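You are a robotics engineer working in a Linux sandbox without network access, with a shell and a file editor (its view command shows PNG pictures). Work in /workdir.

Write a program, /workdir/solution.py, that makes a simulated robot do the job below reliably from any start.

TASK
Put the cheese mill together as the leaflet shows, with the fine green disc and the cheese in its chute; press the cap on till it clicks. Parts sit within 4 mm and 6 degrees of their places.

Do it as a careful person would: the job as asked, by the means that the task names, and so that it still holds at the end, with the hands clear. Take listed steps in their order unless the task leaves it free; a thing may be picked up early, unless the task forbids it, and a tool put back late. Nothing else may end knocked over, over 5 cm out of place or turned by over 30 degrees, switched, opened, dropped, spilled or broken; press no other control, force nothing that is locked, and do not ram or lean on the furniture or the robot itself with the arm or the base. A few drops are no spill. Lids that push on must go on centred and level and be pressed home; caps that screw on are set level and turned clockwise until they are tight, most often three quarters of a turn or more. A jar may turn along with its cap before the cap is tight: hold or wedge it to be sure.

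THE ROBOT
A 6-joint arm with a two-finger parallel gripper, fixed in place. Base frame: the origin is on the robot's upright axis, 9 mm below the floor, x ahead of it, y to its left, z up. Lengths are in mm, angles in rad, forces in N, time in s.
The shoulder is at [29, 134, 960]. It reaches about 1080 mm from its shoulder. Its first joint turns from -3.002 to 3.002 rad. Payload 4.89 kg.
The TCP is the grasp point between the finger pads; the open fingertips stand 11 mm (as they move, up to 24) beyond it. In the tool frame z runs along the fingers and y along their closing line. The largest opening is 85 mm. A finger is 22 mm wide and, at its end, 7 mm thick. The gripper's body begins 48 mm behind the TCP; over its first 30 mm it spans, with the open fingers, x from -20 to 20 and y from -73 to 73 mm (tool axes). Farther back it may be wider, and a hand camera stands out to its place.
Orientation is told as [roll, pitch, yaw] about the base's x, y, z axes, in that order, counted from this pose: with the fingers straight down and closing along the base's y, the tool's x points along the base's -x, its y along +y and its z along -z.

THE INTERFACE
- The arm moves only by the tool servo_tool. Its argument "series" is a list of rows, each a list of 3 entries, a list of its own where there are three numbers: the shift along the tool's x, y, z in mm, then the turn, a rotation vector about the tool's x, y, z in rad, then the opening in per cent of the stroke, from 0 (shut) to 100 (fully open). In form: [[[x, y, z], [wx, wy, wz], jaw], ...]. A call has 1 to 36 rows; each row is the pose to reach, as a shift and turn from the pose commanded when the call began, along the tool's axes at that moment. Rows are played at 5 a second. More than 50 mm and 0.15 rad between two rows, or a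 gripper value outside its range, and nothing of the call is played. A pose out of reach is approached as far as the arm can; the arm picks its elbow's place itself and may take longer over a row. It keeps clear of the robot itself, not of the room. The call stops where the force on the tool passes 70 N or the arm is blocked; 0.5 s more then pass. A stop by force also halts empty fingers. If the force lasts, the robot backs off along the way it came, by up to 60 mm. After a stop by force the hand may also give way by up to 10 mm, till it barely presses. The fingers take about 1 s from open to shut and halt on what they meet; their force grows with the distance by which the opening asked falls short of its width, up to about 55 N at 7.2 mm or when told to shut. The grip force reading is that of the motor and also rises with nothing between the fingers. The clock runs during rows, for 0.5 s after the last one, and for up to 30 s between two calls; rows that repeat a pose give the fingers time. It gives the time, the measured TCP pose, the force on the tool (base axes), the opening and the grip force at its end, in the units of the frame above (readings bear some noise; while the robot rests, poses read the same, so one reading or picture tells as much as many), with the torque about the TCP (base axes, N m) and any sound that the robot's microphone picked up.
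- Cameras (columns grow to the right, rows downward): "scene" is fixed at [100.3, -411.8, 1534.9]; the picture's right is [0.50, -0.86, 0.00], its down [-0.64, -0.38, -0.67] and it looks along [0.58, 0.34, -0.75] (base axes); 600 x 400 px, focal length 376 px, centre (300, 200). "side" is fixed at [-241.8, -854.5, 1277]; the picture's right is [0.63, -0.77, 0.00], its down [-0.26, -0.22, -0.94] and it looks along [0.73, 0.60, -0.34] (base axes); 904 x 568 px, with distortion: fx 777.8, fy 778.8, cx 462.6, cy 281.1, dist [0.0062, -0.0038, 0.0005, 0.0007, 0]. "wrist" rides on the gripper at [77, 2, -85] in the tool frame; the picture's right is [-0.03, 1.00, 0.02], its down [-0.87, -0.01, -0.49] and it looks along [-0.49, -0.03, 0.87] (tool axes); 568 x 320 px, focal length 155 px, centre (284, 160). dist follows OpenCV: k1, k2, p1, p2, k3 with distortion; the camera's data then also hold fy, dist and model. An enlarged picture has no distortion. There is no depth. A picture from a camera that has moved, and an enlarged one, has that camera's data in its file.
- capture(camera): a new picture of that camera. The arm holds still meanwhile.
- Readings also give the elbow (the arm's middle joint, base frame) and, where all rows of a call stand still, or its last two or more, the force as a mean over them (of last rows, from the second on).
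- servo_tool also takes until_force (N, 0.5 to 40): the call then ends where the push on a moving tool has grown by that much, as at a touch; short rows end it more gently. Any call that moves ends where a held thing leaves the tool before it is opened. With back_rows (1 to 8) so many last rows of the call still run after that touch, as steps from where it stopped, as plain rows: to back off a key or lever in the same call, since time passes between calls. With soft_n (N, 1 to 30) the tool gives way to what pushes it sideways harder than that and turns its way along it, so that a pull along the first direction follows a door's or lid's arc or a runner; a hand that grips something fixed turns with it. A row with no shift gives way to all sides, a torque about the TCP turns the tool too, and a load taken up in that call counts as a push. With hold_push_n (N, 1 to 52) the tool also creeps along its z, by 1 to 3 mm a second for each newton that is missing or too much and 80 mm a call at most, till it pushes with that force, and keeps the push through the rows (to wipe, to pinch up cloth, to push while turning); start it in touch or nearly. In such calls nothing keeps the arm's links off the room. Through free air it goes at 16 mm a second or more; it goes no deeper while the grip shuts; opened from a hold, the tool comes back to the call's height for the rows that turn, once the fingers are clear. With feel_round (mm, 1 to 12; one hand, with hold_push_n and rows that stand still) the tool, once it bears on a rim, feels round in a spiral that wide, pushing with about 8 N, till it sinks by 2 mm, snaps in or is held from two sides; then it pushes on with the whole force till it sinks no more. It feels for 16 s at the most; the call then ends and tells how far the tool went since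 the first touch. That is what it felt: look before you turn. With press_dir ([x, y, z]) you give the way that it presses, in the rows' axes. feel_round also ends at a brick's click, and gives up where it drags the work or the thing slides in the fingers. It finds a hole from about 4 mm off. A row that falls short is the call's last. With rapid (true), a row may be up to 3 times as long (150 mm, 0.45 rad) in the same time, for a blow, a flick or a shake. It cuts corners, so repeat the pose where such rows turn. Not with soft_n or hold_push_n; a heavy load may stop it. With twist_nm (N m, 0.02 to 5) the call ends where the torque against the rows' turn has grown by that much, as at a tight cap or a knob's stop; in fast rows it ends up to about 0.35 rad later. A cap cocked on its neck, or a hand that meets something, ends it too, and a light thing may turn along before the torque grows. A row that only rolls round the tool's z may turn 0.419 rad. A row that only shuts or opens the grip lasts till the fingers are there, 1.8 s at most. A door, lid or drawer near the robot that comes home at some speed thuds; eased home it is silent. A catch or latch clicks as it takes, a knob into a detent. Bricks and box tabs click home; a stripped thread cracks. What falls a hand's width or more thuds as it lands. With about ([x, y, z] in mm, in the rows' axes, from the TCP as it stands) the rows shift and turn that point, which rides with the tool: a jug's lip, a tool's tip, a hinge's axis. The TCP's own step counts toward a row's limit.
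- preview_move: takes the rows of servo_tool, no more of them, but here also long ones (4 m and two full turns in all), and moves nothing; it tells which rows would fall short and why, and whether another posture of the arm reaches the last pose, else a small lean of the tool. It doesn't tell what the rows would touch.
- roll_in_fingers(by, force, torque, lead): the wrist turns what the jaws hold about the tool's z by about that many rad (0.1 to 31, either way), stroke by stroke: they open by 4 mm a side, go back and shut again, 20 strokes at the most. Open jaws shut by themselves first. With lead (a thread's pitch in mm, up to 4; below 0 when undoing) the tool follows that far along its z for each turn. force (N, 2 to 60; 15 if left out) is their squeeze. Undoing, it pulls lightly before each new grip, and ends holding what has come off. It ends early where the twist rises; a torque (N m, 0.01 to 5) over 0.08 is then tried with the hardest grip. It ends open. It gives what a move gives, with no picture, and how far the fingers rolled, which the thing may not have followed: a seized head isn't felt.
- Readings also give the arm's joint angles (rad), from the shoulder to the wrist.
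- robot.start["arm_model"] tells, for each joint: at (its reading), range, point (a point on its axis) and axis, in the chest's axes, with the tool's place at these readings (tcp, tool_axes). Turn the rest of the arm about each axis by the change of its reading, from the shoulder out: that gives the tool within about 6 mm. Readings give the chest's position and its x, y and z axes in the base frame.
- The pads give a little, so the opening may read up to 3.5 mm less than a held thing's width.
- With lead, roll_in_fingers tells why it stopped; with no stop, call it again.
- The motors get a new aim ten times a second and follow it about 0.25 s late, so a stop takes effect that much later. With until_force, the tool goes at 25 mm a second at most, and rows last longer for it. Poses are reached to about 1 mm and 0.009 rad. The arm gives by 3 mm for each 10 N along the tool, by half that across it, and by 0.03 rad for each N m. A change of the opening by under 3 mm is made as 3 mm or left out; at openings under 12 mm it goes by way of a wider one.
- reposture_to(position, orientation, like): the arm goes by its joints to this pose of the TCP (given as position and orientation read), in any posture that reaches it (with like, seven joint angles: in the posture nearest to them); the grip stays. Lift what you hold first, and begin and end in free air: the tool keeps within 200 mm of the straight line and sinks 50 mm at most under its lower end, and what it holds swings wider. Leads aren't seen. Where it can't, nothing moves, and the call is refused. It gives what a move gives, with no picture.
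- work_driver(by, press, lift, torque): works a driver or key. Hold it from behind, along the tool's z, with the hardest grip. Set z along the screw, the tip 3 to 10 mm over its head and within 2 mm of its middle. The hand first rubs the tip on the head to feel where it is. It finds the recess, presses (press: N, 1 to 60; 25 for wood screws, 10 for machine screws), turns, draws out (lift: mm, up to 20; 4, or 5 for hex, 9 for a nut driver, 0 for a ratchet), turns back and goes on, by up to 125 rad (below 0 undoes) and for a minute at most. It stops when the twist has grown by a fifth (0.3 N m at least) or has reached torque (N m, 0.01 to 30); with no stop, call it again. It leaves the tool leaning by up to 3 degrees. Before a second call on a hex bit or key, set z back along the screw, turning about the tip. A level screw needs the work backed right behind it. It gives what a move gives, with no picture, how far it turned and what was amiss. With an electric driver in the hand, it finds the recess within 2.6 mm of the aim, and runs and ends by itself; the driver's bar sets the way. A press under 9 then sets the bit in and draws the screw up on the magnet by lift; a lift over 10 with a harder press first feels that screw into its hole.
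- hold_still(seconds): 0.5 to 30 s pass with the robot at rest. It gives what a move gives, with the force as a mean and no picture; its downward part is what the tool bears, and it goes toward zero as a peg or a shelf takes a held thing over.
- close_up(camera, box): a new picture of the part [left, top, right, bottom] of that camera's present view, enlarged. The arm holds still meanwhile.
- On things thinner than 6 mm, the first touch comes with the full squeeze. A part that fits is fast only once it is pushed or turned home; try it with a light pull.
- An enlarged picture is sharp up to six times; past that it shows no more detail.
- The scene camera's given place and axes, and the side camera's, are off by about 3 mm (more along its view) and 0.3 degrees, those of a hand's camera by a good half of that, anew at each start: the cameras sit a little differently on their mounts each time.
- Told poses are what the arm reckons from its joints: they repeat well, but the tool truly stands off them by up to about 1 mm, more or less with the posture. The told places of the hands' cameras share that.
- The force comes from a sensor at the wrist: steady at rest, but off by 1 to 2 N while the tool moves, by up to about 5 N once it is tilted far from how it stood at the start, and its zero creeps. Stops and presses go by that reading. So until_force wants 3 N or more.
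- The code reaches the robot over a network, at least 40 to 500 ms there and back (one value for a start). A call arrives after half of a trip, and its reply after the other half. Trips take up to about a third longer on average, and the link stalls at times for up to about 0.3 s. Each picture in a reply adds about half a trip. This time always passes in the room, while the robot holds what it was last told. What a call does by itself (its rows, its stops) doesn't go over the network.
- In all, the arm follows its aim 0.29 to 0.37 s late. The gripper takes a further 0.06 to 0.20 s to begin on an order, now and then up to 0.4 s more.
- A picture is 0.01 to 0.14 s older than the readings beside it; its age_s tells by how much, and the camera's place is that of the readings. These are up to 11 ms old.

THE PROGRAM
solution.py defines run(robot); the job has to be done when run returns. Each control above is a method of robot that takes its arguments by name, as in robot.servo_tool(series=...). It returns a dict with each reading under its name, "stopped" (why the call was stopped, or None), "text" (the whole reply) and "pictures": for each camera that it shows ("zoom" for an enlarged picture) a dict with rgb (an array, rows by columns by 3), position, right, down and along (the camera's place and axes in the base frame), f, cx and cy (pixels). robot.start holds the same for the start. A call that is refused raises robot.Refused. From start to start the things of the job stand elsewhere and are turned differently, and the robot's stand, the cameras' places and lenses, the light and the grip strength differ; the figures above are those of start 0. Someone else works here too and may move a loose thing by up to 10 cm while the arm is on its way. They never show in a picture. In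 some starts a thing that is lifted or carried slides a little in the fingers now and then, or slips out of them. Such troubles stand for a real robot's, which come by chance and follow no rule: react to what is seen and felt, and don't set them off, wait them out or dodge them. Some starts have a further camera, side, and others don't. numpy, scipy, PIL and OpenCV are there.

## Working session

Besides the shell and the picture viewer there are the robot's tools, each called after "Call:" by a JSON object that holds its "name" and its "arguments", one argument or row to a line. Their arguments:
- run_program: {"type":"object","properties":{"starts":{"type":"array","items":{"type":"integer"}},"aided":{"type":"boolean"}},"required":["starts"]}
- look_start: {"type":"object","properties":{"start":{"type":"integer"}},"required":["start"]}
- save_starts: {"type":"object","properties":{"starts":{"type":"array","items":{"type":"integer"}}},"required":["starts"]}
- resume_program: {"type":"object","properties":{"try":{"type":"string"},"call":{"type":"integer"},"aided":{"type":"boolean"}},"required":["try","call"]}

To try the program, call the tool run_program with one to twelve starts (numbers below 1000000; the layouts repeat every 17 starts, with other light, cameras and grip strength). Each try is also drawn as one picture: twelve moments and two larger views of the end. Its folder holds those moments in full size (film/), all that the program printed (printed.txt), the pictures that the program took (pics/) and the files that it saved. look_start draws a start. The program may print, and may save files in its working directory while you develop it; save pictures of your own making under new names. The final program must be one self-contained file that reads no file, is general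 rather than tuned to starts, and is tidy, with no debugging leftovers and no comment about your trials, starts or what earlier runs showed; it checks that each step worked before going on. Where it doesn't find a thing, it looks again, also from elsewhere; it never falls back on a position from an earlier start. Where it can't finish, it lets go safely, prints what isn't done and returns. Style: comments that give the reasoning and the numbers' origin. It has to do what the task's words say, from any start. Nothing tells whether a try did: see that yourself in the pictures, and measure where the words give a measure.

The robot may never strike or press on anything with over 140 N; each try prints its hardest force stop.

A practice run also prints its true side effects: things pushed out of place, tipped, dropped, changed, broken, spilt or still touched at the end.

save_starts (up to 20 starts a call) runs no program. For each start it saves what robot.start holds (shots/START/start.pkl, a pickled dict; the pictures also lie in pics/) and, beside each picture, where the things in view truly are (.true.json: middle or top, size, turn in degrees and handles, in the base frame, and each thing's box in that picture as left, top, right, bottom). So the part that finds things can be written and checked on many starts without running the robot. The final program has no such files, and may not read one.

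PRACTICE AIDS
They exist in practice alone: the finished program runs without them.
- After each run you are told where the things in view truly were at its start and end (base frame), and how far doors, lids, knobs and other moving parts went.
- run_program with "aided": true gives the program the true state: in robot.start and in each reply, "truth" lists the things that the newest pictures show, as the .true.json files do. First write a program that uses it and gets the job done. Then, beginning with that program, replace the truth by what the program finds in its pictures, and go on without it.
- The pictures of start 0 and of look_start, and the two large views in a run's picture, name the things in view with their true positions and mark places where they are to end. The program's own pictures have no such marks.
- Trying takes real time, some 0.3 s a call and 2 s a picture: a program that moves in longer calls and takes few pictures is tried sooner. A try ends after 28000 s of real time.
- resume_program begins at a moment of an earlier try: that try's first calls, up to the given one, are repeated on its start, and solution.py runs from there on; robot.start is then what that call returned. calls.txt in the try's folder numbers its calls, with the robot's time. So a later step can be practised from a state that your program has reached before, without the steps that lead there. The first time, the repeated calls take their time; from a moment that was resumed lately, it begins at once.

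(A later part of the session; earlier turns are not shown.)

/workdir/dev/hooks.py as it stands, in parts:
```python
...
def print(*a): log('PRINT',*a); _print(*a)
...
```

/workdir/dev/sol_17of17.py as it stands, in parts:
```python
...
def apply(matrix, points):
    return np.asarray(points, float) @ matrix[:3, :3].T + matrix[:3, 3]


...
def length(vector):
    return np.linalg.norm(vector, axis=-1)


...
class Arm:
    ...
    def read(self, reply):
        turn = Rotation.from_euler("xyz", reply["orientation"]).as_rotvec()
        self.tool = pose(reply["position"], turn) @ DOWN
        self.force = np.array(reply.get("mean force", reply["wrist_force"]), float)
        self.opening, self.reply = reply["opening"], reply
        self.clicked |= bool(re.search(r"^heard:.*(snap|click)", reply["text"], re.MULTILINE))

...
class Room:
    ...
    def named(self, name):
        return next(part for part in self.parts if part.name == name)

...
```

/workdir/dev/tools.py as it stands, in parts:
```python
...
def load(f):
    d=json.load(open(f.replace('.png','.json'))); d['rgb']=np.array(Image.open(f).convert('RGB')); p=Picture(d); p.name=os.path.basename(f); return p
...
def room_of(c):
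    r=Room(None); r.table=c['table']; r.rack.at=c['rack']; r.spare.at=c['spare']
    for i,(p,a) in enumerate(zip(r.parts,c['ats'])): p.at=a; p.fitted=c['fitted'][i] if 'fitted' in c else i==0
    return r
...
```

```bash
cd /workdir; cat src/60_scout*; cat dev/cands.py; cat dev/tools.py; cat dev/build.sh
```

```text
# ----------------------------------------------------------------------------------------------
# Finding the parts
# ----------------------------------------------------------------------------------------------

# The shares of a shape's edges that a fit has to find. Shade and like colours hide up to a third of
# the true ones. A search tries many poses and so meets more chance edges than a check of one pose does.
STILL_THERE, FOUND = 0.5, 0.65
WIDE = (8, 6, 4, 2, 1.2, 0.8)       # a fit's widths in pixels for a rough first guess
STANDING = (3, 3, 0.5, 0.004, 0.004, 0.06)      # a fit's slack for a part that stands on a known level
FREE = (4, 4, 4, 0.1, 0.1, 0.1)                 # and for one that may lie anyhow
CUBE = grid(*[np.linspace(-1, 1, 7)] * 3).reshape(-1, 3)


class Setback(Exception):
    """A step has not worked, but may on another try."""


class GiveUp(Exception):
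    """The job can't be finished."""


class Scout:
    """Moves the hand's camera about and notes in the room what it finds."""

    def __init__(self, robot, arm, eyes, room):
        self.robot, self.arm, self.eyes, self.room = robot, arm, eyes, room
        self.centre = self.latest = None    # the base's place, and the latest overview of it
        self.missing = {}       # for each lost thing, its last pose and an overview from before

    def go(self, goal):
        """Take the empty hand somewhere, its fingers out of the camera's way."""
        arm, room = self.arm, self.room
        arm.jaw = 70
        if room.plan:
            arrived = room.follow(room.route(goal, arm.jaw), arm.jaw, 35)
        else:
            arrived = arm.move(shift(z=max(room.table + 330 - arm.tool[2, 3], 0)) @ arm.tool, goal)
        if not arrived:
            raise Setback("the hand was stopped on its way")

    def look(self, points, margin, distance, side=0.0, lean=0.0):
        """A picture of points from the easiest pose that has about this yaw off the arm's, and this lean."""
        middle = (points.min(0) + points.max(0)) / 2
        yaw, known = self.arm.azimuth(middle) + side, self.room.points()
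        options = grid((0, -0.4, 0.4, -0.9, 0.9), (0, 70), (0, 0.2, 0.45), (0, -0.4, 0.4)).reshape(-1, 4)
        prices = options ** 2 @ (10, 0.0005, 0, 8)
        least, best = np.inf, None
        for price, (turn, farther, tilt, squint) in zip(np.sort(prices), options[np.argsort(prices)]):
            if price < least:
                tool = self.eyes.view(middle, yaw + turn, distance + farther, lean + tilt, squint)
                cost = price + self.room.cost(shift(z=-20) @ tool, STROKE, known)
                if cost < least:
                    least, best = cost, tool
        if best is None:
            return []
        self.go(best)
        return [self.eyes.snap(points, margin)]

    def overview(self, centre):
        """Four wide pictures whose strips of 1250 x 550 mm cross over a centre."""
        arm, pictures = self.arm, []
        for side, lean in ((-1.18, 0.2), (-0.39, 0), (0.39, 0), (1.18, 0.2)):
            yaw = arm.azimuth(centre) + side
            views = [self.eyes.view(centre, yaw, 570, tilt) for tilt in (lean, 0.3, 0.45)]
            view = next((view for view in views if arm.reaches(view, self.room.table)), views[-1])
            self.go(view)
            arm.move(view)      # a second, short move ends nearer to the pose, so that overviews compare well
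            # The fingers fill the lower part of the whole picture.
            pictures.append(self.eyes.zoom(np.tile(self.eyes.whole.size, 2) * (0.2, 0, 0.8, 0.6)))
        return Overview(pictures, self.room.plan or Plan(centre))

    def overviews(self):
        """The latest overview, then new ones from either side of it."""
        yield self.latest
        for aside in (150, -150):
            yield self.overview(self.centre + aside * heading(self.arm.azimuth(self.centre) + np.pi / 2))

    def fit(self, part, guess, pictures, slack):
        """The best fit near a guess; the three ways round of the keyed parts look nearly alike."""
        ways = (0, THIRD, -THIRD) if part.shape in (BASE, HOUSING, LID) and not part.fitted else (0,)
        frame, screens = shift(*apply(guess, part.shape.middle)), self.room.screens(part)
        fits = [Fit(part.shape, guess @ spin(way), pictures, slack, frame, screens, widths=WIDE)
                for way in ways]
        return max(fits, key=lambda fit: fit.score)

    @staticmethod
    def believable(part, fit, pictures):
        """Whether a fit rests on enough edges, and has the right colour where edges don't tell enough."""
        if fit.score < FOUND or fit.count < 45:
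            return False
        # These points lie on a disc's hub, and well within the pusher's outline.
        hub = apply(fit.at, [8 * heading(angle) + 18 * UP for angle in angles(6)])
        colours = [picture.colours(picture.project(hub)[0]) for picture in pictures]
        red, green, _ = np.median(colours, (0, 1, 2))
        if part.shape.black:
            # A mere outline fits more easily by chance.
            return fit.score > 0.72 and red < np.percentile([picture.rgb[..., 0] for picture in pictures], 75)
        return part.shape is not DISC or (green > red) == (part.name == "green disc")

    def standing(self, part, guess, pivot, pictures, span, slack=STANDING):
        """The fit of a part that stands within span of a guess, turned any way about a pivot."""
        search = Search(part.shape, pivot, pictures, self.room.screens(part), self.room.table - 10 * slack[2])
        return self.fit(part, search.level(guess, pivot, span, 2.5, part.yaws(3))[0], pictures, slack)

    def marks(self, part, overview, foot=0.0):
        """Where an overview shows a part's mark on the open table, ranked by colour and outline."""
        room, mark = self.room, part.mark
        allowed = (room.outside < 30) & (room.heights(5, part) <= room.table)
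        search = Search(part.shape, self.centre, overview.pictures, room.screens(part), room.table)
        rated = [(min(colour, 0.4) + search.level(shift(*at - mark.at), at, 16, 4, part.yaws(8))[1], at)
                 for at, colour in overview.marks(mark, room.table + foot + mark.at[2], allowed)]
        return [at for _, at in sorted(rated, key=lambda item: -item[0])[:4]]

    def find_standing(self, part, overview, foot=0.0, slack=STANDING):
        """Look at a part's marks from 430 mm, which keeps the hand over the leaflets; true if it is found."""
        for place in self.marks(part, overview, foot):
            reach = length((part.shape.points - part.mark.at)[:, :2]).max()
            pictures = self.look(np.array([place, place - UP * part.mark.at]), reach + 20, 430)
            if pictures:
                fit = self.standing(part, shift(*place - part.mark.at), place, pictures, 20, slack)
                if self.believable(part, fit, pictures):
                    part.at = fit.at
                    return True
        return False

    def find_base(self):
        """Find the base about where the scene camera looks, and with it the table's height."""
        base, scene = self.room.base, Picture(self.robot.start["pictures"]["scene"])
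        for aside, higher in ((0, 0), (-0.3, 30), (0.3, -30)):
            centre = scene.on_level(scene.centre * (1, 1 + aside), self.room.table + higher)
            overview = self.overview(centre)
            near = length(overview.plan.places(centre[2]) - centre) < 300
            for place, _ in list(overview.marks(base.mark, centre[2] + base.mark.at[2], near))[:4]:
                pictures = self.look(place[None], 110, 450)
                if pictures:
                    guess = shift(*place - base.mark.at)
                    fit = self.standing(base, guess, place, pictures, 15, (10, 10, 20, 0, 0, 0.1))
                    if self.believable(base, fit, pictures):
                        base.at, self.room.table = fit.at, fit.at[2, 3]
                        return pictures
        raise GiveUp("the mill's base was not found")

    def calibrate(self, pictures):
        """Refine the base and the camera's seat together; only leaning views tell their heights apart."""
        base = self.room.base
        for side, lean in ((-1.5, 0), (-1.5, 0.45), (0, 0.5), (0, 0), (0, -0.2),
                           (1.5, 0), (1.5, 0.45), (1.5, -0.4)):
            yaw = self.arm.azimuth(base.middle) + side
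            view = self.eyes.view(base.middle, yaw, 240, lean)
            if self.arm.reaches(view, self.room.table) and self.arm.move(view):
                pictures.append(self.eyes.snap(base.points, 12))
        for _ in range(2):
            fit = Fit(BASE, base.at, pictures, (5, 5, 8, 0, 0, 0.05),
                      mount_slack=[2, 2, 5, 0.004, 0.004, 0.004], widths=(10, *WIDE))
            self.eyes.correction = self.eyes.correction @ fit.mount
            base.at = self.fit(base, fit.at, pictures, (1, 1, 1, 0, 0, 0.05)).at
        if fit.score < STILL_THERE:
            raise GiveUp("the mill's base could not be measured")
        base.fitted, self.room.table, self.centre = True, base.at[2, 3], base.at[:3, 3]

    def find_rack(self, overview):
        """The crank's red knob leads to the rack, and the rack's holes to the bare steel parts."""
        room, crank, rack = self.room, self.room.named("crank"), self.room.rack
        steel = [part for part in room.parts if part.shape in (LEG, SPINDLE) and not part.fitted]
        for thing in (rack, crank, *steel):
            thing.at = None
        if not self.find_standing(crank, overview, 22.7, (3, 3, 0.5, 0.05, 0.05, 0.06)):
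            return
        peg = np.r_[crank.at[:2, 3], room.table]
        guess = self.standing(rack, shift(*peg) @ shift(-PEG), peg, self.look(peg[None], 240, 430), 3).at
        for side in (0, -1.2, 1.2):
            pictures = self.look(apply(guess, [*RACK.points, *RACK.points + 80 * UP]), 10, 400, side, 0.2)
            fit = self.fit(rack, guess, pictures, STANDING)
            if fit.score < STILL_THERE:
                continue
            rack.at = fit.at
            for hole in (rack.at @ shift(x) for x in HOLES):
                missing = {part.shape: part for part in reversed(steel) if part.at is None}.values()
                if missing and all(part.at is None or apart(part.at, hole) > 10 for part in steel):
                    fits = {part: self.fit(part, hole @ shift(z=22 - part.entry), pictures, STANDING)
                            for part in missing}
                    part = max(fits, key=lambda part: fits[part].score)
                    part.at = fits[part].at if fits[part].score > FOUND else None
            if all(part.at is not None for part in steel):
                return

    def survey(self):
        """Find the base, then the other parts; what is missing is looked for from further places."""
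        self.calibrate(self.find_base())
        room, self.latest = self.room, self.overview(self.centre)
        for overview in self.overviews():
            room.chart(overview)
            if any(part.at is None for part in room.parts if not part.mark):
                self.find_rack(overview)
            # Large parts first: their details can pass for small ones.
            for part in sorted([*room.parts, room.spare], key=lambda part: -part.shape.radius):
                if part.at is None and part.mark and part.shape is not CRANK:
                    self.find_standing(part, overview)
            missing = [part.name for part in room.parts if part.at is None]
            if not missing:
                room.note_clutter()
                return
        raise GiveUp(f"these parts were not found: {', '.join(missing)}")

    def hunt(self, part, places, guess, framed, margin):
        """Look from three sides for a part that is at a guess, or anyhow with its core at one of the places.

        It gives the best fit and the pictures, which hold the framed points with a margin.
        """
        room, guesses = self.room, [guess]
        pictures = sum((self.look(framed, margin, 330, side, 0.2) for side in (-1.9, 0, 1.9)), [])
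        if pictures:
            search = Search(part.shape, places.mean(0), pictures, room.screens(part), room.table)
            tops = room.heights(part.shape.radius, part)
            guesses += search.anyhow(places, [*part.rests, roll(np.pi)], lambda at: tops[room.plan.cells(at)])
        return max((self.fit(part, at, pictures, FREE) for at in guesses), key=Fit.merit), pictures

    def leads(self, part, last, changes):
        """Sets of places where a part may have got to from its last pose, the likeliest first."""
        room, core = self.room, apply(last, part.shape.core)
        around = CUBE * max(0.6 * part.shape.radius, 18)
        clusters = changes.clusters((room.heights(30) + part.shape.radius) * (room.outside < 30))
        clusters.sort(key=lambda places: (length((places - core)[:, :2]).min() + 100) / min(len(places), 200))
        # A part that was lost in the air has mostly bounced away.
        clusters.insert(0 if room.rests(part, last) else 2, core + around)
        yield from clusters[:6]
        for overview in self.overviews() if part.mark else ():
            yield from (place + around for place in self.marks(part, overview)[:2])

    def find_again(self, part, last, earlier):
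        """A lost part's pose, or None. Each likely fit gets a closer look, till one is beyond doubt."""
        changes, fits = Changes(earlier, self.latest, self.room.screens(), self.room.table), []
        for places in self.leads(part, last, changes):
            fit, _ = self.hunt(part, places, last, places, 10 + part.shape.radius / 2)
            if fit.score > STILL_THERE:
                fit, pictures = self.hunt(part, apply(fit.at, part.shape.core) + 6 * CUBE, fit.at,
                                          apply(fit.at, part.shape.points), 12)
                if self.believable(part, fit, pictures) and self.room.rests(part, fit.at):
                    fits.append(fit)
                    new_there = changes.share(apply(fit.at, part.shape.points)) > 0.8
                    if fit.count > 150 and fit.score > (0.7 if new_there else 0.75):
                        break
        return part.handiest(max(fits, key=Fit.merit).at) if fits else None

    def miss(self, thing):
        self.missing[thing] = (thing.at, self.latest)
        thing.at, thing.fitted = None, False

    def has_left(self, thing, changes):
        if thing.fitted or changes.share(thing.points) < 0.5:
            return False
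        # Bare steel also changes with what it mirrors, so its place gets a closer look.
        return self.fit(thing, thing.at, self.look(thing.points, 15, 430), STANDING).score < FOUND

    def review(self):
        """Take a new overview, then look for whatever is missing or has left its place."""
        room, later = self.room, self.overview(self.centre)
        changes = Changes(self.latest, later, room.screens(), room.table)
        left = {thing: thing.at for thing in room.things() if self.has_left(thing, changes)}
        for thing in left:
            self.miss(thing)
        self.latest = later
        # Large things first, for they may lie over small ones.
        for thing in sorted(self.missing, key=lambda thing: -thing.shape.radius):
            at = self.find_again(thing, *self.missing[thing])
            del self.missing[thing]
            # What seems to have left but is nowhere else may only be hidden; it gets a look before any grip.
            thing.at = left.get(thing) if at is None else at
            thing.fitted = at is not None and room.seated(thing, at)

import pickle
def pack(p): return dict(rgb=np.uint8(p.rgb),f=p.f,centre=p.centre,camera=p.camera,tool=p.tool)
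NAMES={'cheese':'cheese cube','pusher':'cheese pusher','cap':'spindle cap','cup':'catch cup','green disc':'fine shredding disc'}
def run(robot):
    job=Job(robot); s=job.scout; room=job.room
    s.survey(); out=[]; T={t['name']:np.array(t['centre']) for t in robot.start['truth']+robot.capture(camera='scene')['truth']}
    for name in ('cup','cheese','pusher','cap'):
        part=room.named(name); true=T.get(NAMES[name])
        if true is not None and length(part.middle-true)>6: print('WRONG',name)
        for k,place in enumerate(s.marks(part,s.latest)):
            reach=length((part.shape.points-part.mark.at)[:,:2]).max()
            ps=s.look(np.array([place,place-UP*part.mark.at]),reach+20,430)
            if ps:
                f=s.standing(part,shift(*place-part.mark.at),place,ps,20)
                out.append(dict(name=name,rank=k,place=place,pic=pack(ps[0]),at=f.at,score=f.score,count=f.count,ok=s.believable(part,f,ps),true=true))
    pickle.dump(dict(c=out,ats=[p.at for p in room.parts],rack=room.rack.at,spare=room.spare.at,table=room.table),open('cands.pkl','wb'))
import json,glob,os,sys,time
from PIL import Image
for _f in sorted(glob.glob('/workdir/src/*.py')): exec(compile(open(_f).read(),_f,'exec'))
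np.set_printoptions(suppress=True,linewidth=200,precision=3)
def load(f):
    d=json.load(open(f.replace('.png','.json'))); d['rgb']=np.array(Image.open(f).convert('RGB')); p=Picture(d); p.name=os.path.basename(f); return p
def draw(p,items,k=2,screens=()):
    im=cv2.resize(np.clip(p.rgb,0,255).astype(np.uint8),None,fx=k,fy=k,interpolation=cv2.INTER_CUBIC)
    for sh,at in items:
        _,px,_=p.outline(sh,at,screens)
        for u in (px+.5)*k-.5: cv2.circle(im,(int(round(u[0])),int(round(u[1]))),1,(0,255,0) if sh not in(DISC,HOUSING) else (255,0,255),-1)
    return im
def sheet(ims,out,cols=2):
    H=max(i.shape[0] for i in ims);W=max(i.shape[1] for i in ims);rows=(len(ims)+cols-1)//cols
    M=np.zeros((H*rows,W*cols,3),np.uint8)
    for j,i in enumerate(ims): M[j//cols*H:j//cols*H+i.shape[0],j%cols*W:j%cols*W+i.shape[1]]=i
    Image.fromarray(M).save(out)
def edge_report(shape,obs,screens=(),reach=7,minn=12):
    """obs: list of (picture, pose). For each edge: radial and height correction."""
    acc={}
    for p,at in obs:
        eye=apply(inv(at),p.eye)
        for si,(s,into) in enumerate(zip(shape.solids,shape.into)):
            names=s.edge_names
            for nm in names:
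                s.edge_names=nm
                for e in s.edges(apply(into,eye),0.7):
                    F=at@s.frame
                    P=apply(F,e[:,:3]); T=e[:,3:6]@F[:3,:3].T; O=(e[:,6:]*[1,1,0])@F[:3,:3].T*(-1 if nm in 'BT' else 1)
                    ok=p.shows(P,[(shape,at),*screens])&(shape.distance(apply(s.frame,e[:,:3]+.3*e[:,6:]))>0)
                    if ok.sum()<2: continue
                    P,T,O=P[ok],T[ok],O[ok]; u=p.project(P)[0]; al=p.project(P+.1*T)[0]-u; n=al[:,::-1]*(1,-1); n/=length(n)[:,None]
                    J=np.c_[((p.project(P+.1*O)[0]-u)*n).sum(1),((p.project(P+.1*at[:3,2])[0]-u)*n).sum(1)]*10
                    c,pl=p.edges_across(u,n,reach)
                    key=(type(s).__name__,s.z,tuple(float(x) for x in (s.radius if isinstance(s,Round) else s.half)),float(np.max(s.bore)),nm)
                    acc.setdefault(key,[]).append((J,c,pl))
            s.edge_names=names
    for key,v in acc.items():
        J,c,pl=(np.vstack(x) for x in zip(*v)); d=np.zeros(2)
        if len(J)<minn: continue
        for w in [4,4,3,3,2,2,1.5,1.5,1,1,1]:
            L=c*np.exp(-.5*((pl-(J@d)[:,None])/w)**2); b=L.argmax(1); i=np.arange(len(J)); W=J.T*L[i,b]
            N=W@J+np.eye(2)*.5; d=np.linalg.solve(N,W@pl[i,b])
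        print('  ',*key,'n',len(J),'dr %.2f dz %.2f'%tuple(d),'+-%.2f'%np.sqrt(np.linalg.inv(N)[1,1]),'q %.2f'%L[i,b].mean())
def param_fit(make,par,groups,mount_slack=None,widths=(6,5,4,3,3,2,2,1.5,1.2,1,1,.8,.8),psig=1.5):
    """groups: list of [pictures, pose, slack, screens]; the mount is refined for those with 568 px pictures."""
    names=list(par); th=np.array([par[k] for k in names],float)+np.random.rand(len(names))*.02; n=len(th); N=n+6+6*len(groups)
    sig=np.r_[[psig]*n,mount_slack or [0]*6,np.concatenate([g[2] for g in groups])]; K=np.diag(1/np.maximum(sig,1e-6)**2); tot=np.zeros(N); M=np.eye(4)
    for w in widths:
        sh=make(**dict(zip(names,th))); sh.step*=.5
        ds=[make(**dict(zip(names,th+1e-6*np.eye(n)[i]))) for i in range(n)]
        for d in ds: d.step*=.5
        R,C,PL=[],[],[]
        for gi,(ps,at,_,scr) in enumerate(groups):
            for p in ps:
                eye=apply(inv(at),p.eye); P0,T=sh.edges(eye); dP=np.array([(d.edges(eye)[0]-P0)*1e6@at[:3,:3].T for d in ds])
                P=apply(at,P0); T=T@at[:3,:3].T; u,dep=p.project(P); al=(p.project(P+.1*T)[0]-u)*10
                ok=p.shows(P,[(sh,at),*scr])&(length(al)*dep>.2*p.f); P,u,al,dep,dP=P[ok],u[ok],al[ok],dep[ok],dP[:,ok]
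                if len(P)<3: continue
                nn=al[:,::-1]*(1,-1); nn/=length(nn)[:,None]
                pu=np.c_[nn*p.f,-(nn*(u-p.centre)).sum(1)]@p.camera[:3,:3].T/dep[:,None]
                r=np.zeros((len(P),N)); r[:,:n]=(dP*pu).sum(2).T
                if p.size[0]==568: r[:,n:n+6]=-twist_rows(P,pu,p.camera)
                r[:,n+6+6*gi:n+12+6*gi]=twist_rows(P,pu,shift(*at[:3,3]))
                c,pl=p.edges_across(u,nn,int(3*w+1)); R.append(r);C.append(c);PL.append(pl)
        R,C,PL=map(np.vstack,(R,C,PL)); d=np.zeros(N); i=np.arange(len(R))
        for _ in range(8):
            L=C*np.exp(-.5*((PL-(R@d)[:,None])/w)**2); b=L.argmax(1); W=R.T*L[i,b]/(1.5*w)**2; H=W@R+K; d=np.linalg.solve(H,W@PL[i,b]-K@tot)
        tot+=d; th+=d[:n]; m=pose(d[n:n+3],d[n+3:n+6]); M=M@m; done=set()
        for gi,g in enumerate(groups):
            e=d[n+6+6*gi:n+12+6*gi]; F=shift(*g[1][:3,3]); g[1]=F@pose(e[:3],e[3:])@inv(F)@g[1]
            for p in g[0]:
                if p.size[0]==568 and id(p) not in done: p.camera=p.camera@m; done.add(id(p))
    sd=np.sqrt(np.diag(np.linalg.inv(H)))
    print(' '.join('%s=%.2f(%.2f)'%x for x in zip(names,th,sd)),'q %.2f'%L[i,b].mean())
    print('    ',*[str(g[1][:3,3])+' %.1f'%np.degrees(yaw_of(g[1])) for g in groups],M[:3,3] if mount_slack else '',turn_of(M) if mount_slack else '')
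    return make(**dict(zip(names,th))),M
import pickle
def unpack(r):
    t=r['told']; p=Picture(dict(rgb=r['rgb'],f=r['f'],cx=r['centre'][0]+.5,cy=r['centre'][1]+.5,position=t[:3,3],right=t[:3,0],down=t[:3,1],along=t[:3,2])); p.tag=r['tag']; p.opening=r['opening']; p.read_tool=r['tool']; return p
def recs(d):
    R=pickle.load(open(d+'/rec.pkl','rb')); ps=[unpack(r) for r in R['rec']]
    for p in ps: p.tool=p.told@inv(R['bracket']); p.screens=[(hand_shape(p.opening),p.tool)]
    return ps,R
def unp(r):
    t=r['camera']; p=Picture(dict(rgb=r['rgb'],f=r['f'],cx=r['centre'][0]+.5,cy=r['centre'][1]+.5,position=t[:3,3],right=t[:3,0],down=t[:3,1],along=t[:3,2])); p.tool=r['tool']
    p.screens=[(hand_shape(r.get('opening',70)),p.tool)]; return p
def room_of(c):
    r=Room(None); r.table=c['table']; r.rack.at=c['rack']; r.spare.at=c['spare']
    for i,(p,a) in enumerate(zip(r.parts,c['ats'])): p.at=a; p.fitted=c['fitted'][i] if 'fitted' in c else i==0
    return r
def case(f):
    c=pickle.load(open(f,'rb')); r=room_of(c); part=r.parts[c['index']]; c['found']=part.at; part.at=None
    T=np.array(c['truth'][0]['centre']) if c['truth'] else None
    return c,r,part,T
def nearest_hunt(c,T): return min(c['hunts'],key=lambda h: max(length(h[0]-T).min(),10))
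class R: pass
def offline_job(d,s):
    rb=R(); rb.start=pickle.load(open(f'/workdir/shots/{s%17}/start.pkl','rb')); t=time.time(); j=Job(rb); c=pickle.load(open(d+'/survey.pkl','rb')); r=j.room
    r.table=c['table']; r.rack.at=c['rack']; r.spare.at=c['spare']; r.base.at=c['ats'][0]; r.base.fitted=True
    ov=Overview([unp(p) for p in c['ov'][0]],Plan(c['ov'][1])); r.chart(ov); j.scout.latest=ov
    for p,a in zip(r.parts,c['ats']): p.at=a
    return j
#!/bin/bash
cd /workdir; cat src/*.py "$@" > solution.py; python3 -m py_compile solution.py
```

```bash
cd /workdir; cat src/20_parts.py src/30_fit.py src/32_search.py src/45_kit.py
```

```text
# ----------------------------------------------------------------------------------------------
# The parts, as measured in close-ups from several sides. Each has its origin on its axis, at its foot.
# ----------------------------------------------------------------------------------------------

# The legs stand 122, 116 and 122 degrees apart, so housing and lid fit only one way round.
LEG_ANGLES = np.radians([90, 212, 328])
LEG_PLACES = [70 * heading(angle) for angle in LEG_ANGLES]
CHUTE = (0.0, -33.0)
HOLES, PEG = (-100, -52, -4, 44), 99.5      # along the rack that holds legs, spindle and crank


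def lugs(height):
    """The three eyes by which the housing and the lid sit on the legs."""
    for angle, at in zip(LEG_ANGLES, LEG_PLACES):
        yield Round(0, height, 10.4, 5, at)
        yield Block(0, height, (5, 10.4), at=59 * heading(angle), yaw=angle, edges="bt")
        for side in (-1, 1):
            beside = 67 * heading(angle) + side * 8 * heading(angle + np.pi / 2)
            yield Block(0, height, (3, 2.4), at=beside, yaw=angle, edges="")


def bevelled(z0, z1, half, bevel):
    """Three boxes that have the outline of one with bevelled edges."""
    return [Block(z0, z1, half - bevel), Block(z0 + bevel, z1 - bevel, (half, half - bevel)),
            Block(z0 + bevel, z1 - bevel, (half - bevel, half))]


BASE = Shape(2.5, Round(0, 17.3, 88, edges="ts"), Round(17.3, 20, (88, 86), edges=""),
             Round(20, 24, 45.9, 41.75, edges="tT"),
             *[Round(20, 38, 11.85, 7.25, at, edges="btTs") for at in LEG_PLACES])
CUP = Shape(2.5, Round(0, 3.2, (38, 40), edges=""),
            Round(3.2, 47.5, (40, 46.8), (37.6, 44.6), edges="btBs"))
LEG = Shape(1.2, Round(0, 86, 6.95), Round(86, 115, 3.95, edges="bs"),
            Round(115, 119, (3.95, 2.2), edges="ts"))
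HOUSING = Shape(2.5, Round(0, 22, 55.85, 51.85), Round(0, 12, 10.8, 5.4), *lugs(8),
                *[Block(0, 7, (22, 2.6), at=32 * heading(a), yaw=a, edges="bt") for a in LEG_ANGLES])
SPINDLE = Shape(1.2, Round(0, 16, 4.95, edges="bs"), Round(16, 20.2, 10.95),
                Round(20.2, 106, 4.95, edges="bs"), Round(106, 108, (4.95, 3.45), edges="t"))
DISC = Shape(2, Round(0, 0.4, 49, edges="b"), Round(0.4, 2.2, 49.9, edges="t"),
             Round(2.2, 2.6, 46.3, edges="b"), Round(2.4, 18, 9.95, 5.5, edges="btTs"))
LID = Shape(2, Round(0, 3.6, 56.15, 11.5), Block(3.6, 36, 16, 13, CHUTE), *lugs(3.6))
CHEESE = Shape(1, Block(0.7, 21.4, 10.8))
PUSHER = Shape(1.2, *bevelled(0, 28, 11.5, 0.7), *bevelled(25, 35, 14.75, 1), black=True)
CRANK = Shape(1.5, Round(0, 60, 9.9, 5.4), Block(54.4, 59.8, (27, 5.8), at=(35, 0)),
              Round(63, 83, 8.9, at=(55, 0), edges="s"), Round(83, 88.3, (8.9, 6), at=(55, 0), edges="bts"))
CAP = Shape(1, Round(0, 14.2, 11, 5.3, edges="btBs"), Round(14.2, 17, (11, 3), edges=""))
RACK = Shape(4, Block(0, 22, (125.1, 25)), Round(22, 52, 4.4, at=(PEG, 0), edges=""))


# ----------------------------------------------------------------------------------------------
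# Pictures, and fitting shapes to the edges in them
# ----------------------------------------------------------------------------------------------

class Picture:
    """A picture with its pinhole camera; screens are (shape, pose) of what blocks its view."""

    def __init__(self, data):
        self.rgb = np.asarray(data["rgb"], np.float32)
        self.f, self.centre = data["f"], np.array([data["cx"], data["cy"]]) - 0.5
        axes = Rotation.from_matrix(np.array([data[k] for k in ("right", "down", "along")]).T)
        self.told = self.camera = pose(data["position"], axes.as_rotvec())
        self.size = np.array(self.rgb.shape[1::-1])
        self.screens = []
        self.smooth = cv2.GaussianBlur(self.rgb, (0, 0), 0.8)
        # Most of a picture is plain, so the median step between pixels is its grain.
        self.grain = np.median(length(np.diff(self.smooth[::4], axis=1)))

    @property
    def eye(self):
        return self.camera[:3, 3]

    def project(self, points):
        """Pixels and depths."""
        local = (np.asarray(points) - self.eye) @ self.camera[:3, :3]
        return self.centre + self.f * local[..., :2] / np.maximum(local[..., 2:], 1), local[..., 2]

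    def on_level(self, pixel, z):
        """The point at height z that a pixel shows."""
        ray = self.camera[:3, :3] @ np.r_[(np.asarray(pixel) - self.centre) / self.f, 1]
        return self.eye + ray * (z - self.eye[2]) / min(ray[2], -1e-3)

    def hidden(self, points, screens):
        hidden = np.zeros(len(points), bool)
        rays = (points - self.eye) / length(points - self.eye)[:, None]
        for shape, at in screens:
            near = ~hidden & (length(np.cross(rays, apply(at, shape.middle) - self.eye)) < shape.radius + 1)
            if near.any():
                hidden[near] = shape.hides(apply(inv(at), points[near]), apply(inv(at), self.eye))
        return hidden

    def shows(self, points, screens=()):
        pixels, depth = self.project(points)
        seen = (depth > 20) & (pixels > 2).all(1) & (pixels < self.size - 3).all(1)
        seen[seen] = ~self.hidden(points[seen], [*self.screens, *screens])
        return seen

    def outline(self, shape, at, screens=()):
        """The visible edge points of a shape, their pixels and the edges' normals in the picture."""
        points, tangents = shape.edges(apply(inv(at), self.eye))
        points, tangents = apply(at, points), tangents @ at[:3, :3].T
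        pixels, depth = self.project(points)
        along = (self.project(points + 0.1 * tangents)[0] - pixels) / 0.1
        # An edge that points nearly at the camera is too foreshortened to tell anything.
        seen = self.shows(points, screens) & (length(along) * depth > 0.2 * self.f)
        normals = along[seen, ::-1] * (1, -1)
        return points[seen], pixels[seen], normals / length(normals)[:, None]

    def colours(self, pixels):
        where = np.asarray(pixels, np.float32).reshape(len(pixels), -1, 2)
        return cv2.remap(self.smooth, where, None, cv2.INTER_CUBIC, borderMode=cv2.BORDER_REPLICATE)

    def clearness(self, step, brightness):
        """0 to 1: how surely a colour step per pixel is an edge, and not grain or wood figure."""
        return step ** 2 / (step ** 2 + (1.5 * self.grain + 0.015 * brightness + 0.5) ** 2)

    def edges_across(self, pixels, normals, reach):
        """Along each normal, per pixel step: how clear an edge peaks there, and exactly where."""
        steps = np.arange(-reach - 2, reach + 3)
        line = pixels[:, None] + normals[:, None] * steps[:, None]
        beside = normals[:, None, ::-1] * (1.2, -1.2)
        profile = sum(self.colours(line + k * beside) for k in (-1, 0, 1)) / 3
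        slope = length(profile[:, 2:] - profile[:, :-2]) / 2
        before, here, after = slope[:, :-2], slope[:, 1:-1], slope[:, 2:]
        # Sharpening in the camera rings beside strong edges; those echoes are left out.
        peak = (here >= before) & (here > after) & (here > 0.25 * cv2.dilate(here, np.ones((1, 9))))
        place = steps[2:-2] + peak * 0.5 * (after - before) / np.maximum(2 * here - before - after, 1e-6)
        return peak * self.clearness(here, profile[:, 2:-2].mean(2)), place

    def depths(self, screens, floor):
        """For every 4th pixel, the depth at which its view ends on a screen or on the level floor."""
        pixels = grid(*(np.arange(2, size + 2, 4) for size in self.size))
        rays = np.dstack([(pixels - self.centre) / self.f, np.ones(pixels.shape[:2])]).reshape(-1, 3)
        rays = rays @ self.camera[:3, :3].T
        far = (floor - self.eye[2]) / np.minimum(rays[:, 2], -0.05)
        for screen in [*self.screens, *screens]:
            hit = np.flatnonzero(self.hidden(self.eye + rays * far[:, None], [screen]))
            step = far[hit]
            for _ in range(8 if len(hit) else 0):
                step = step / 2
                far[hit] -= step * self.hidden(self.eye + rays[hit] * (far[hit] - step)[:, None], [screen])
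        return far.reshape(pixels.shape[:2])


def twist_rows(points, pulls, frame):
    """How edge offsets change with a small shift and turn in a frame; pulls is their change per mm."""
    axes = frame[:3, :3]
    return np.hstack([pulls @ axes, np.cross(points - frame[:3, 3], pulls) @ axes])


class Fit:
    """A shape's pose, refined till its edges lie on those in the pictures.

    slack holds the uncertainty of the first guess: three shifts and three turns in the axes of frame
    (level axes at the shape if left out). With mount_slack, the hand camera's seat is refined too.
    widths tell, round by round, about how many pixels an edge may lie from where it is expected.
    count tells how many samples of its edges are in view, and score what share of them was found.
    """

    def __init__(self, shape, at, pictures, slack, frame=None, screens=(), mount_slack=None,
                 widths=(4.0, 2.0, 1.2, 0.8)):
        frame = shift(*at[:3, 3]) if frame is None else frame
        stiffness = np.diag(1 / np.maximum(np.r_[slack, mount_slack or [0] * 6], 1e-6) ** 2)
        cameras = [picture.camera for picture in pictures]
        change = np.zeros(12)
        self.at, self.mount, self.score, self.count = at, np.eye(4), 0.0, 0
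        for width in widths:
            found = [self.measure(shape, picture, frame, screens, int(3 * width + 1)) for picture in pictures]
            found = [item for item in found if item]
            if not found:
                return
            rows, clear, place = (np.vstack(column) for column in zip(*found))
            more, every = np.zeros(12), np.arange(len(rows))
            for _ in range(6):
                # Each sample takes the clearest edge near where it is now expected.
                likely = clear * np.exp(-0.5 * ((place - (rows @ more)[:, None]) / width) ** 2)
                best = likely.argmax(1)
                # Neighbouring samples share their errors, so each counts as good to 1.5 widths only.
                weighted = rows.T * likely[every, best] / (1.5 * width) ** 2
                normal = weighted @ rows + stiffness
                more = np.linalg.solve(normal, weighted @ place[every, best] - stiffness @ change)
            change += more
            self.at = frame @ pose(change[:3], change[3:6]) @ inv(frame) @ at
            self.mount = pose(change[6:9], change[9:])
            if mount_slack:
                for picture, camera in zip(pictures, cameras):
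                    picture.camera = camera @ self.mount
        miss = place - (rows @ more)[:, None]
        self.count = len(rows)
        self.score = (clear * np.exp(-0.5 * (miss / 1.5) ** 2)).max(1).sum() / (self.count + 5)

    def merit(self):
        """For telling unlike poses apart: a fit on few edges may be chance."""
        return (self.score - 0.4) * np.sqrt(self.count)

    def measure(self, shape, picture, frame, screens, reach):
        """For each sample in view, how it moves with the shape and the camera, and the edges near it."""
        points, pixels, normals = picture.outline(shape, self.at, screens)
        if len(points) < 5:
            return None
        pulls = np.c_[normals * picture.f, -(normals * (pixels - picture.centre)).sum(1)]
        pulls = pulls @ picture.camera[:3, :3].T / picture.project(points)[1][:, None]
        rows = np.hstack([twist_rows(points, pulls, frame), -twist_rows(points, pulls, picture.camera)])
        return (rows, *picture.edges_across(pixels, normals, reach))


# ----------------------------------------------------------------------------------------------
# Searching pictures for a shape, to give the fit its first guess
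# ----------------------------------------------------------------------------------------------

def round_kernel(radius):
    return cv2.getStructuringElement(cv2.MORPH_ELLIPSE, (2 * int(radius) + 1,) * 2)


def poses_from(turns, places, anchor):
    """The poses that turn a shape about its point anchor and put that point at the places."""
    poses = np.tile(np.eye(4), (len(places), 1, 1))
    poses[:, :3, :3], poses[:, :3, 3] = turns, places - turns @ anchor
    return poses


class Search:
    """Rates many poses of a shape at once by the edges that the known things (screens) don't explain."""

    def __init__(self, shape, near, pictures, screens, floor):
        self.shape, self.near, self.pictures, self.floor = shape, near, pictures, floor
        self.depths = [picture.depths(screens, floor) for picture in pictures]
        self.edges = [self.strange_edges(picture, screens) for picture in pictures]

    @staticmethod
    def strange_edges(picture, screens):
        """For 8 directions, how clear an edge runs across that direction at each pixel."""
        gx, gy = (cv2.Sobel(picture.smooth, cv2.CV_32F, *order) / 8 for order in ((1, 0), (0, 1)))
        xx, xy, yy = (gx * gx).sum(2), (gx * gy).sum(2), (gy * gy).sum(2)
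        step = np.sqrt(xx + yy)
        ridge = step > 0.6 * cv2.dilate(step, np.ones((3, 3)))
        clear = picture.clearness(step / 1.5, picture.smooth.mean(2)) * ridge
        for i, (shape, at) in enumerate(screens):
            points, pixels, normals = picture.outline(shape, at, screens[:i] + screens[i + 1:])
            spacing = shape.step * picture.f / picture.project(points)[1][:, None]
            half = normals[:, ::-1] * (0.5, -0.5) * spacing
            strokes = np.int32(np.rint(np.stack([pixels - half, pixels + half], 1)))
            cv2.polylines(clear, list(strokes), False, 0, 4)
        direction = 0.5 * np.arctan2(2 * xy, xx - yy)
        return [clear * np.cos(direction - np.float32(k * np.pi / 8)) ** 8 for k in range(8)]

    def samples(self, picture, poses):
        """For each pose's 64 edge points: the nearest of the 8 directions, column, row and depth."""
        local = np.float32(inv(picture.camera) @ poses)
        turns, places = local[:, :3, :3], local[:, None, :3, 3]
        points = self.shape.aspects(-(places @ turns)[:, 0]) @ turns.transpose(0, 2, 1) + places
        depth = np.maximum(points[..., 2], 1)
        u, v = (points[..., k] / depth * float(picture.f) + float(picture.centre[k] + 0.5) for k in (0, 1))
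        way = np.rint(np.arctan2(u[:, :64] - u[:, 64:], v[:, 64:] - v[:, :64]) * (8 / np.pi))
        return way.astype(int) & 7, u[:, :64].astype(int), v[:, :64].astype(int), depth[:, :64]

    def rate(self, poses, slack):
        """For each pose, the share of the shape's edges that are found within slack mm."""
        total, count = np.zeros((2, len(poses)))
        for picture, depths, edges in zip(self.pictures, self.depths, self.edges):
            reach = int(np.clip(slack * picture.f / length(self.near - picture.eye), 1, 20))
            disc = round_kernel(reach)
            maps = np.array([cv2.GaussianBlur(cv2.dilate(e, disc), (0, 0), 0.5 * reach + 0.3) for e in edges])
            # Clutter has edges in all directions, so those along the wrong one count against it.
            maps -= 0.5 * np.roll(maps, 4, 0)
            for start in range(0, len(poses), 2000):
                some = slice(start, start + 2000)
                way, u, v, depth = self.samples(picture, poses[some])
                seen = (u >= 0) & (v >= 0) & (u < picture.size[0]) & (v < picture.size[1])
                u, v = u * seen, v * seen
                seen &= depth < depths[u // 4, v // 4] + 3 + slack
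                total[some] += (maps[way, v, u] * seen).sum(1)
                count[some] += seen.sum(1)
        # Hidden edges count as a fifth of a miss, or a pose could win by showing next to nothing.
        return total / (0.8 * count + 0.2 * 64 * len(self.pictures))

    def level(self, at, pivot, span, step, yaws):
        """The best pose, and its rating, of those shifted level within span and yawed about a pivot."""
        offsets = ticks(-span, span, step)
        places = pivot + grid(offsets, offsets, [0]).reshape(-1, 3)
        anchor = apply(inv(at), pivot)
        poses = np.vstack([poses_from((spin(yaw) @ at)[:3, :3], places, anchor) for yaw in yaws])
        ratings = self.rate(poses, 0.6 * step)
        return poses[ratings.argmax()], ratings.max()

    def anyhow(self, places, rests, tops):
        """A few unlike poses that rate best, turned any way, with the shape's core at one of the places.

        Half of the random guesses start from the turns in which it rests on a level top. The best
        ones breed the next guesses, while the slack narrows. All have their lowest point between the
        floor and what tops tells for their place.
        """
        random, shape, core = np.random.default_rng(0), self.shape, self.shape.core
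        hull = np.float32(shape.points[ConvexHull(shape.points).vertices] - core)
        count = int(2500 * shape.radius)
        turns = Rotation.from_quat(random.normal(size=(count, 4))).as_matrix()
        yaws = Rotation.from_rotvec(np.outer(random.uniform(-np.pi, np.pi, count // 2), UP)).as_matrix()
        turns[:count // 2] = yaws @ random.choice(np.array(rests)[:, :3, :3], count // 2)
        spots = random.choice(places, count) + random.normal(0, 2.5, (count, 3))
        for slack in np.geomspace(2 + shape.radius / 30, 0.7, 8):
            lowest = (np.float32(turns[:, 2]) @ hull.T).min(1)
            spots[:, 2] = np.clip(spots[:, 2], self.floor - lowest, tops(spots) - lowest)
            order = np.argsort(-self.rate(poses_from(turns, spots, core), slack))[:20000]
            # One parent for each cell of place and axis keeps the guesses varied.
            cells = np.c_[spots[order], shape.radius * turns[order, :, 2], 6 * turns[order, :, 0]] // 8
            best = order[np.sort(np.unique(cells, axis=0, return_index=True)[1])[:int(150 * slack)]]
            turns, spots = turns[best], spots[best]
            parents = random.integers(len(best), size=20000)
            jolts = Rotation.from_rotvec(random.normal(0, 1.3 * slack / shape.radius, (len(parents), 3)))
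            turns = np.vstack([turns, jolts.as_matrix() @ turns[parents]])
            spots = np.vstack([spots, spots[parents] + random.normal(0, 0.7 * slack, (len(parents), 3))])
        unlike = []
        for at in poses_from(turns, spots, core)[:len(best)]:
            if all(shape.distance(apply(inv(other) @ at, shape.points)).max() > 2 + shape.radius / 15
                   or other[:3, 2] @ at[:3, 2] < 0 for other in unlike):
                unlike.append(at)
        return unlike[:6]


# ----------------------------------------------------------------------------------------------
# The kit: how each part can be held and where it goes
# ----------------------------------------------------------------------------------------------

ANY = 24    # so many turns stand for all, on a round part


class Grip:
    """The tool's pose in a part's frame, where that is width thick and touches the pads over span mm.

    The fingers come up to it opened by play more. A short span and little play make it cost more.
    """

    def __init__(self, tips, width, span, play):
        self.tool, self.width = tips @ shift(z=-tip_length(width)), width
        self.opening = min(max(width, 8) + play, STROKE)
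        self.cost = 12 / span + 12 - play

    def clears(self, shape):
        """Whether the open hand meets the part nowhere but between its fingers."""
        points = apply(inv(self.tool), shape.points)
        beside = (abs(points[:, 1]) > self.width / 2 + 3) | (points[:, 2] < -46)
        return hand_hull(self.opening).distance(points[beside]).min(initial=9) > 1


def pinches(face, width, half, aims=(0,), depths=(12, 8, 4, 0, -2.5)):
    """Grips on a face, which is a frame's x-z plane within half sizes, from all sides in that plane.

    The fingertips reach by a depth beyond an aim on the frame's z axis.
    """
    touched = grid(ticks(-half[0], half[0], 2), [0], ticks(-half[1], half[1], 1)).reshape(-1, 3)
    grips = []
    for aim, side, lean, depth in grid(aims, (0, np.pi), angles(32), depths).reshape(-1, 4):
        tips = shift(z=aim) @ spin(side) @ DOWN @ pitch(lean) @ shift(z=depth)
        local = apply(inv(tips), touched)
        on_pad = local[(abs(local[:, 0]) < 11) & (abs(local[:, 2] + 18) < 18)]
        if len(on_pad) and on_pad[:, 2].min() < -5:
            grips += [Grip(face @ tips, width, max(np.ptp(on_pad[:, 2]), 1), play) for play in (12, 5)]
    return grips


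def makeshift(grips):
    """Mark grips as a last resort, for a part that lies awkwardly or is hard to reach."""
    for grip in grips:
        grip.cost += 8
    return grips


class Part:
    """One part of the kit.

    ways counts the turns about its axis that leave it the same. seat is its place in the base's frame,
    guide the part that centres it, and entry how far it goes in. It is let go drop mm over its seat.
    lying is its tilt when it rests on its side. at is its pose, or None while that is not known.
    """

    def __init__(self, name, shape, ways, mark, seat=(0, 0, 0), guide="base", entry=0, grips=(),
                 drop=0, lying=None):
        self.name, self.shape, self.mark, self.grips = name, shape, mark, grips
        self.seat, self.guide, self.entry, self.drop = shift(*seat), guide, entry, drop
        self.turns = [spin(angle) for angle in angles(ways)]
        self.rests = [np.eye(4)] + ([] if lying is None else [roll(lying), roll(-lying)])
        if shape in (HOUSING, LID):
            # To be turned over, these are propped up by a lug and left to topple the rest of the way.
            self.rests += [pitch(-slope) @ spin(-angle) for slope in (0.7, 1.1) for angle in LEG_ANGLES]
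        self.at, self.fitted = None, False

    def yaws(self, step):
        """The unlike yaws, so close together that the part's rim moves by a step from one to the next."""
        if len(self.turns) == ANY:
            return [0.0]
        return ticks(0, 2 * np.pi / len(self.turns), step / self.shape.radius)[1:]

    def handiest(self, at):
        """Of the poses that look the same as one: the cheese's with its top up, else one with level grips."""
        if self.shape is CHEESE:
            faces = [roll(k * np.pi / 2) for k in range(4)] + [pitch(np.pi / 2), pitch(-np.pi / 2)]
            middle = shift(*CHEESE.middle)
            at = min((at @ middle @ face @ inv(middle) for face in faces), key=tilt_of)
        if len(self.turns) == ANY and tilt_of(at) > 0.1:
            at = at @ spin(bearing(at[2]))
        return at

    @property
    def points(self):
        return apply(self.at, self.shape.points)

    @property
    def middle(self):
        return apply(self.at, self.shape.middle)


def kit():
    """The parts in the leaflet's order. The seats follow from stacking the shapes."""
    leg = pinches(shift(z=43), 14, (0, 43), (30, 12))
    leg += makeshift(pinches(shift(z=43), 14, (0, 43), (-10, -30, -46), (4,))
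                     + pinches(shift(z=100), 8, (0, 14), (0, 14), (4, 0)))
    shaft = pinches(shift(z=63), 10, (0, 43), (13, -5))
    shaft += makeshift(pinches(shift(z=63), 10, (0, 43), (44, 30, -25), (4, 2)))
    ears = makeshift([grip for angle in LEG_ANGLES for grip in
                      pinches(spin(angle) @ shift(70, 0, 2), 21, (6, 2), (0, 6, -6), (8, 4, 1))])
    rim = pinches(shift(0, 44.2, 37.5) @ roll(-0.152), 4, (4, 10), depths=(6, 0))
    rim += makeshift(pinches(shift(0, 44.2, 37.5) @ roll(-0.152), 4, (4, 10), (8,), (6, 3))
                     + pinches(shift(z=5), 80, (0, 4), (0, -6), (4, 2)))
    wall = [grip for angle in np.radians([29, 151, 270]) for grip in
            pinches(spin(angle - np.pi / 2) @ shift(0, 53.85, 11), 5, (4, 11), depths=(6, 0))]
    chute = [grip for yaw in (0, np.pi / 2) for grip in
             pinches(upright((*CHUTE, 20), yaw), 32, (16, 16), depths=(6, 0))]
    tube = [grip for yaw in (0, np.pi / 2) for grip in
            pinches(upright((0, 0, 30), yaw), 20, (0, 30), (18, -2))]
    tube += makeshift([grip for yaw in (0, np.pi / 2) for grip in
                       pinches(upright((0, 0, 30), yaw), 20, (0, 30), (8, -20), (8, 4))
                       + pinches(upright((55, 0, 73), yaw), 18, (0, 10), (2,), (10, 6, 3))])
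    return [
        Part("base", BASE, 1, Mark("white", 41, 47, (0, 0, 24))),
        *[Part("leg", LEG, ANY, None, at + 20 * UP, "base", 18, leg, lying=np.pi / 2) for at in LEG_PLACES],
        Part("cup", CUP, ANY, Mark("white", 10, 42, (0, 0, 36)), (0, 0, 21), "base", 4, rim, lying=1.42),
        Part("housing", HOUSING, 1, Mark("teal", 48, 57, (0, 0, 14)), (0, 0, 105.5), "base", 33, wall + ears),
        Part("spindle", SPINDLE, ANY, None, (0, 0, 101.5), "housing", 16, shaft, lying=1.64),
        # The spindle would meet the palm over the disc's last 8 mm, so the disc slides down those.
        Part("green disc", DISC, ANY, Mark("green", 0, 10, (0, 0, 12)), (0, 0, 121.5), "spindle", 88,
             pinches(shift(z=10), 20, (0, 8), depths=(3, -1)), drop=9),
        Part("lid", LID, 1, Mark("white", 15, 52, (0, 0, 4)), (0, 0, 127.5), "green disc", 82, chute + ears),
        # The fingers don't fit into the chute, so the cheese is let go when it is a third in.
        Part("cheese", CHEESE, 4, Mark("yellow", 0, 10, (0, 0, 16)), (*CHUTE, 123), "lid", 41,
             pinches(shift(z=11), 22, (10, 10), depths=(0, -2)), drop=32),
        # The pusher is let go just over the cheese, which a push would dent.
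        Part("pusher", PUSHER, 4, Mark("dark", 0, 13, (0, 0, 22)), (*CHUTE, 144), "lid", 20,
             pinches(shift(z=30), 30, (13, 5), depths=(6, 3, 0))
             + pinches(shift(z=12), 23, (10, 11), depths=(3, 0)), drop=4, lying=1.44),
        Part("crank", CRANK, 1, Mark("red", 0, 9, (55, 0, 78)), (0, 0, 139.5), "spindle", 70, tube,
             lying=np.pi / 2),
        Part("cap", CAP, ANY, Mark("red", 0, 9, (0, 0, 12)), (0, 0, 199), "spindle", 11,
             pinches(shift(z=7), 22, (0, 7), depths=(4, 1)), lying=np.pi / 2),
    ]
```

```bash
cd /workdir; cat > /tmp/a.py <<'E'
exec(open('/workdir/dev/tools.py').read())
for d in sorted(glob.glob('/workdir/runs/024_*')):
    c=pickle.load(open(d+'/cands.pkl','rb')); r=room_of(c)
    for x in c['c']:
        part=r.named(x['name']); err=length(apply(x['at'],part.shape.middle)-x['true']) if x['true'] is not None else -1
        if err<6 or x['score']>.5: print(d[-3:],x['name'],x['rank'],'%.2f'%x['score'],x['count'],x['ok'],'err %.0f'%err, '<<<<' if x['ok']!=(err<6) else '')
E
python3 /tmp/a.py
```

```text
102 cup 0 0.80 211 True err 1 
102 cheese 0 0.90 126 True err 1 
102 cheese 1 0.65 126 False err 323 
102 pusher 0 0.85 140 True err 1 
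102 pusher 1 0.61 156 False err 166 
102 cap 0 0.88 104 True err 1 
102 cap 1 0.52 133 False err 309 
103 cup 0 0.79 211 True err 1 
103 cheese 0 0.77 126 True err 1 
103 cheese 1 0.53 186 False err 109 
103 cheese 2 0.58 186 False err 137 
103 cheese 3 0.56 126 False err 203 
103 pusher 0 0.89 88 True err 1 
103 pusher 3 0.52 144 False err 304 
103 cap 0 0.91 133 True err 2 
104 cup 0 0.83 211 True err 1 
104 cheese 0 0.85 126 True err 0 
104 cheese 1 0.67 126 True err 208 <<<<
104 cheese 2 0.58 127 False err 146 
104 cheese 3 0.59 105 False err 140 
104 pusher 0 0.87 93 True err 1 
104 pusher 1 0.56 176 False err 134 
104 pusher 3 0.61 88 False err 533 
104 cap 0 0.92 134 True err 1 
104 cap 3 0.83 74 True err 371 <<<<
106 cup 0 0.83 211 True err 1 
106 cheese 0 0.86 126 True err 1 
106 cheese 1 0.70 126 True err 196 <<<<
106 cheese 2 0.75 126 True err 234 <<<<
106 pusher 0 0.92 141 True err 1 
106 pusher 1 0.50 137 False err 616 
106 pusher 2 0.62 166 False err 175 
106 cap 0 0.91 104 True err 0 
106 cap 3 0.55 134 False err 352 
107 cup 0 0.84 211 True err 1 
107 cheese 0 0.93 106 True err 0 
107 pusher 0 0.90 88 True err 2 
107 pusher 1 0.54 136 False err 319 
107 pusher 2 0.67 88 False err 302 
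107 cap 0 0.84 103 True err 1 
107 cap 1 0.51 133 False err 376 
108 cup 0 0.79 211 True err 1 
108 cheese 0 0.73 126 True err 1 
108 cheese 1 0.58 126 False err 377 
108 cheese 2 0.67 126 True err 375 <<<<
108 cheese 3 0.60 127 False err 541 
108 pusher 0 0.91 113 True err 2 
108 pusher 1 0.66 125 False err 415 
108 pusher 3 0.61 88 False err 231 
108 cap 0 0.88 103 True err 1 
109 cheese 0 0.86 126 True err 2 
109 cheese 1 0.58 147 False err 274 
109 cheese 2 0.73 126 True err 107 <<<<
109 cheese 3 0.75 126 True err 129 <<<<
109 pusher 0 0.84 110 True err 2 
109 pusher 1 0.52 88 False err 565 
109 pusher 2 0.60 113 False err 395 
109 cap 0 0.84 103 True err 0 
111 cup 0 0.86 246 True err 1 
111 cheese 0 0.88 187 True err 1 
111 cheese 2 0.53 126 False err 283 
111 cheese 3 0.51 126 False err 206 
111 pusher 0 0.88 91 True err 1 
111 pusher 1 0.61 171 False err 373 
111 cap 0 0.90 103 True err 1 
113 cup 0 0.79 211 True err 1 
113 cheese 0 0.90 126 True err 1 
113 cheese 1 0.50 186 False err 139 
113 cheese 3 0.70 126 True err 256 <<<<
113 pusher 0 0.87 113 True err 1 
113 pusher 1 0.53 88 False err 248 
113 pusher 3 0.50 88 False err 322 
113 cap 0 0.88 103 True err 1 
113 cap 3 0.91 76 True err 331 <<<<
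114 cup 0 0.78 211 True err 1 
114 cheese 0 0.75 126 True err 0 
114 cheese 1 0.63 126 False err 295 
114 cheese 3 0.53 126 False err 332 
114 pusher 0 0.89 88 True err 1 
114 pusher 1 0.58 137 False err 212 
114 cap 0 0.88 103 True err 1 
115 cup 0 0.75 211 True err 1 
115 cheese 0 0.75 187 True err 170 <<<<
115 cheese 1 0.82 186 True err 1 
115 cheese 2 0.55 186 False err 177 
115 cheese 3 0.52 187 False err 161 
115 pusher 0 0.91 113 True err 1 
115 pusher 3 0.55 128 False err 297 
115 cap 0 0.90 103 True err 1 
118 cup 0 0.79 211 True err 2 
118 cheese 0 0.93 126 True err 1 
118 cheese 1 0.57 126 False err 225 
118 cheese 2 0.57 126 False err 268 
118 cheese 3 0.53 126 False err 291 
118 pusher 0 0.86 113 True err 1 
118 pusher 1 0.57 88 False err 641 
118 pusher 2 0.57 125 False err 674 
118 cap 0 0.87 103 True err 1 
118 cap 2 0.53 103 False err 217 
```

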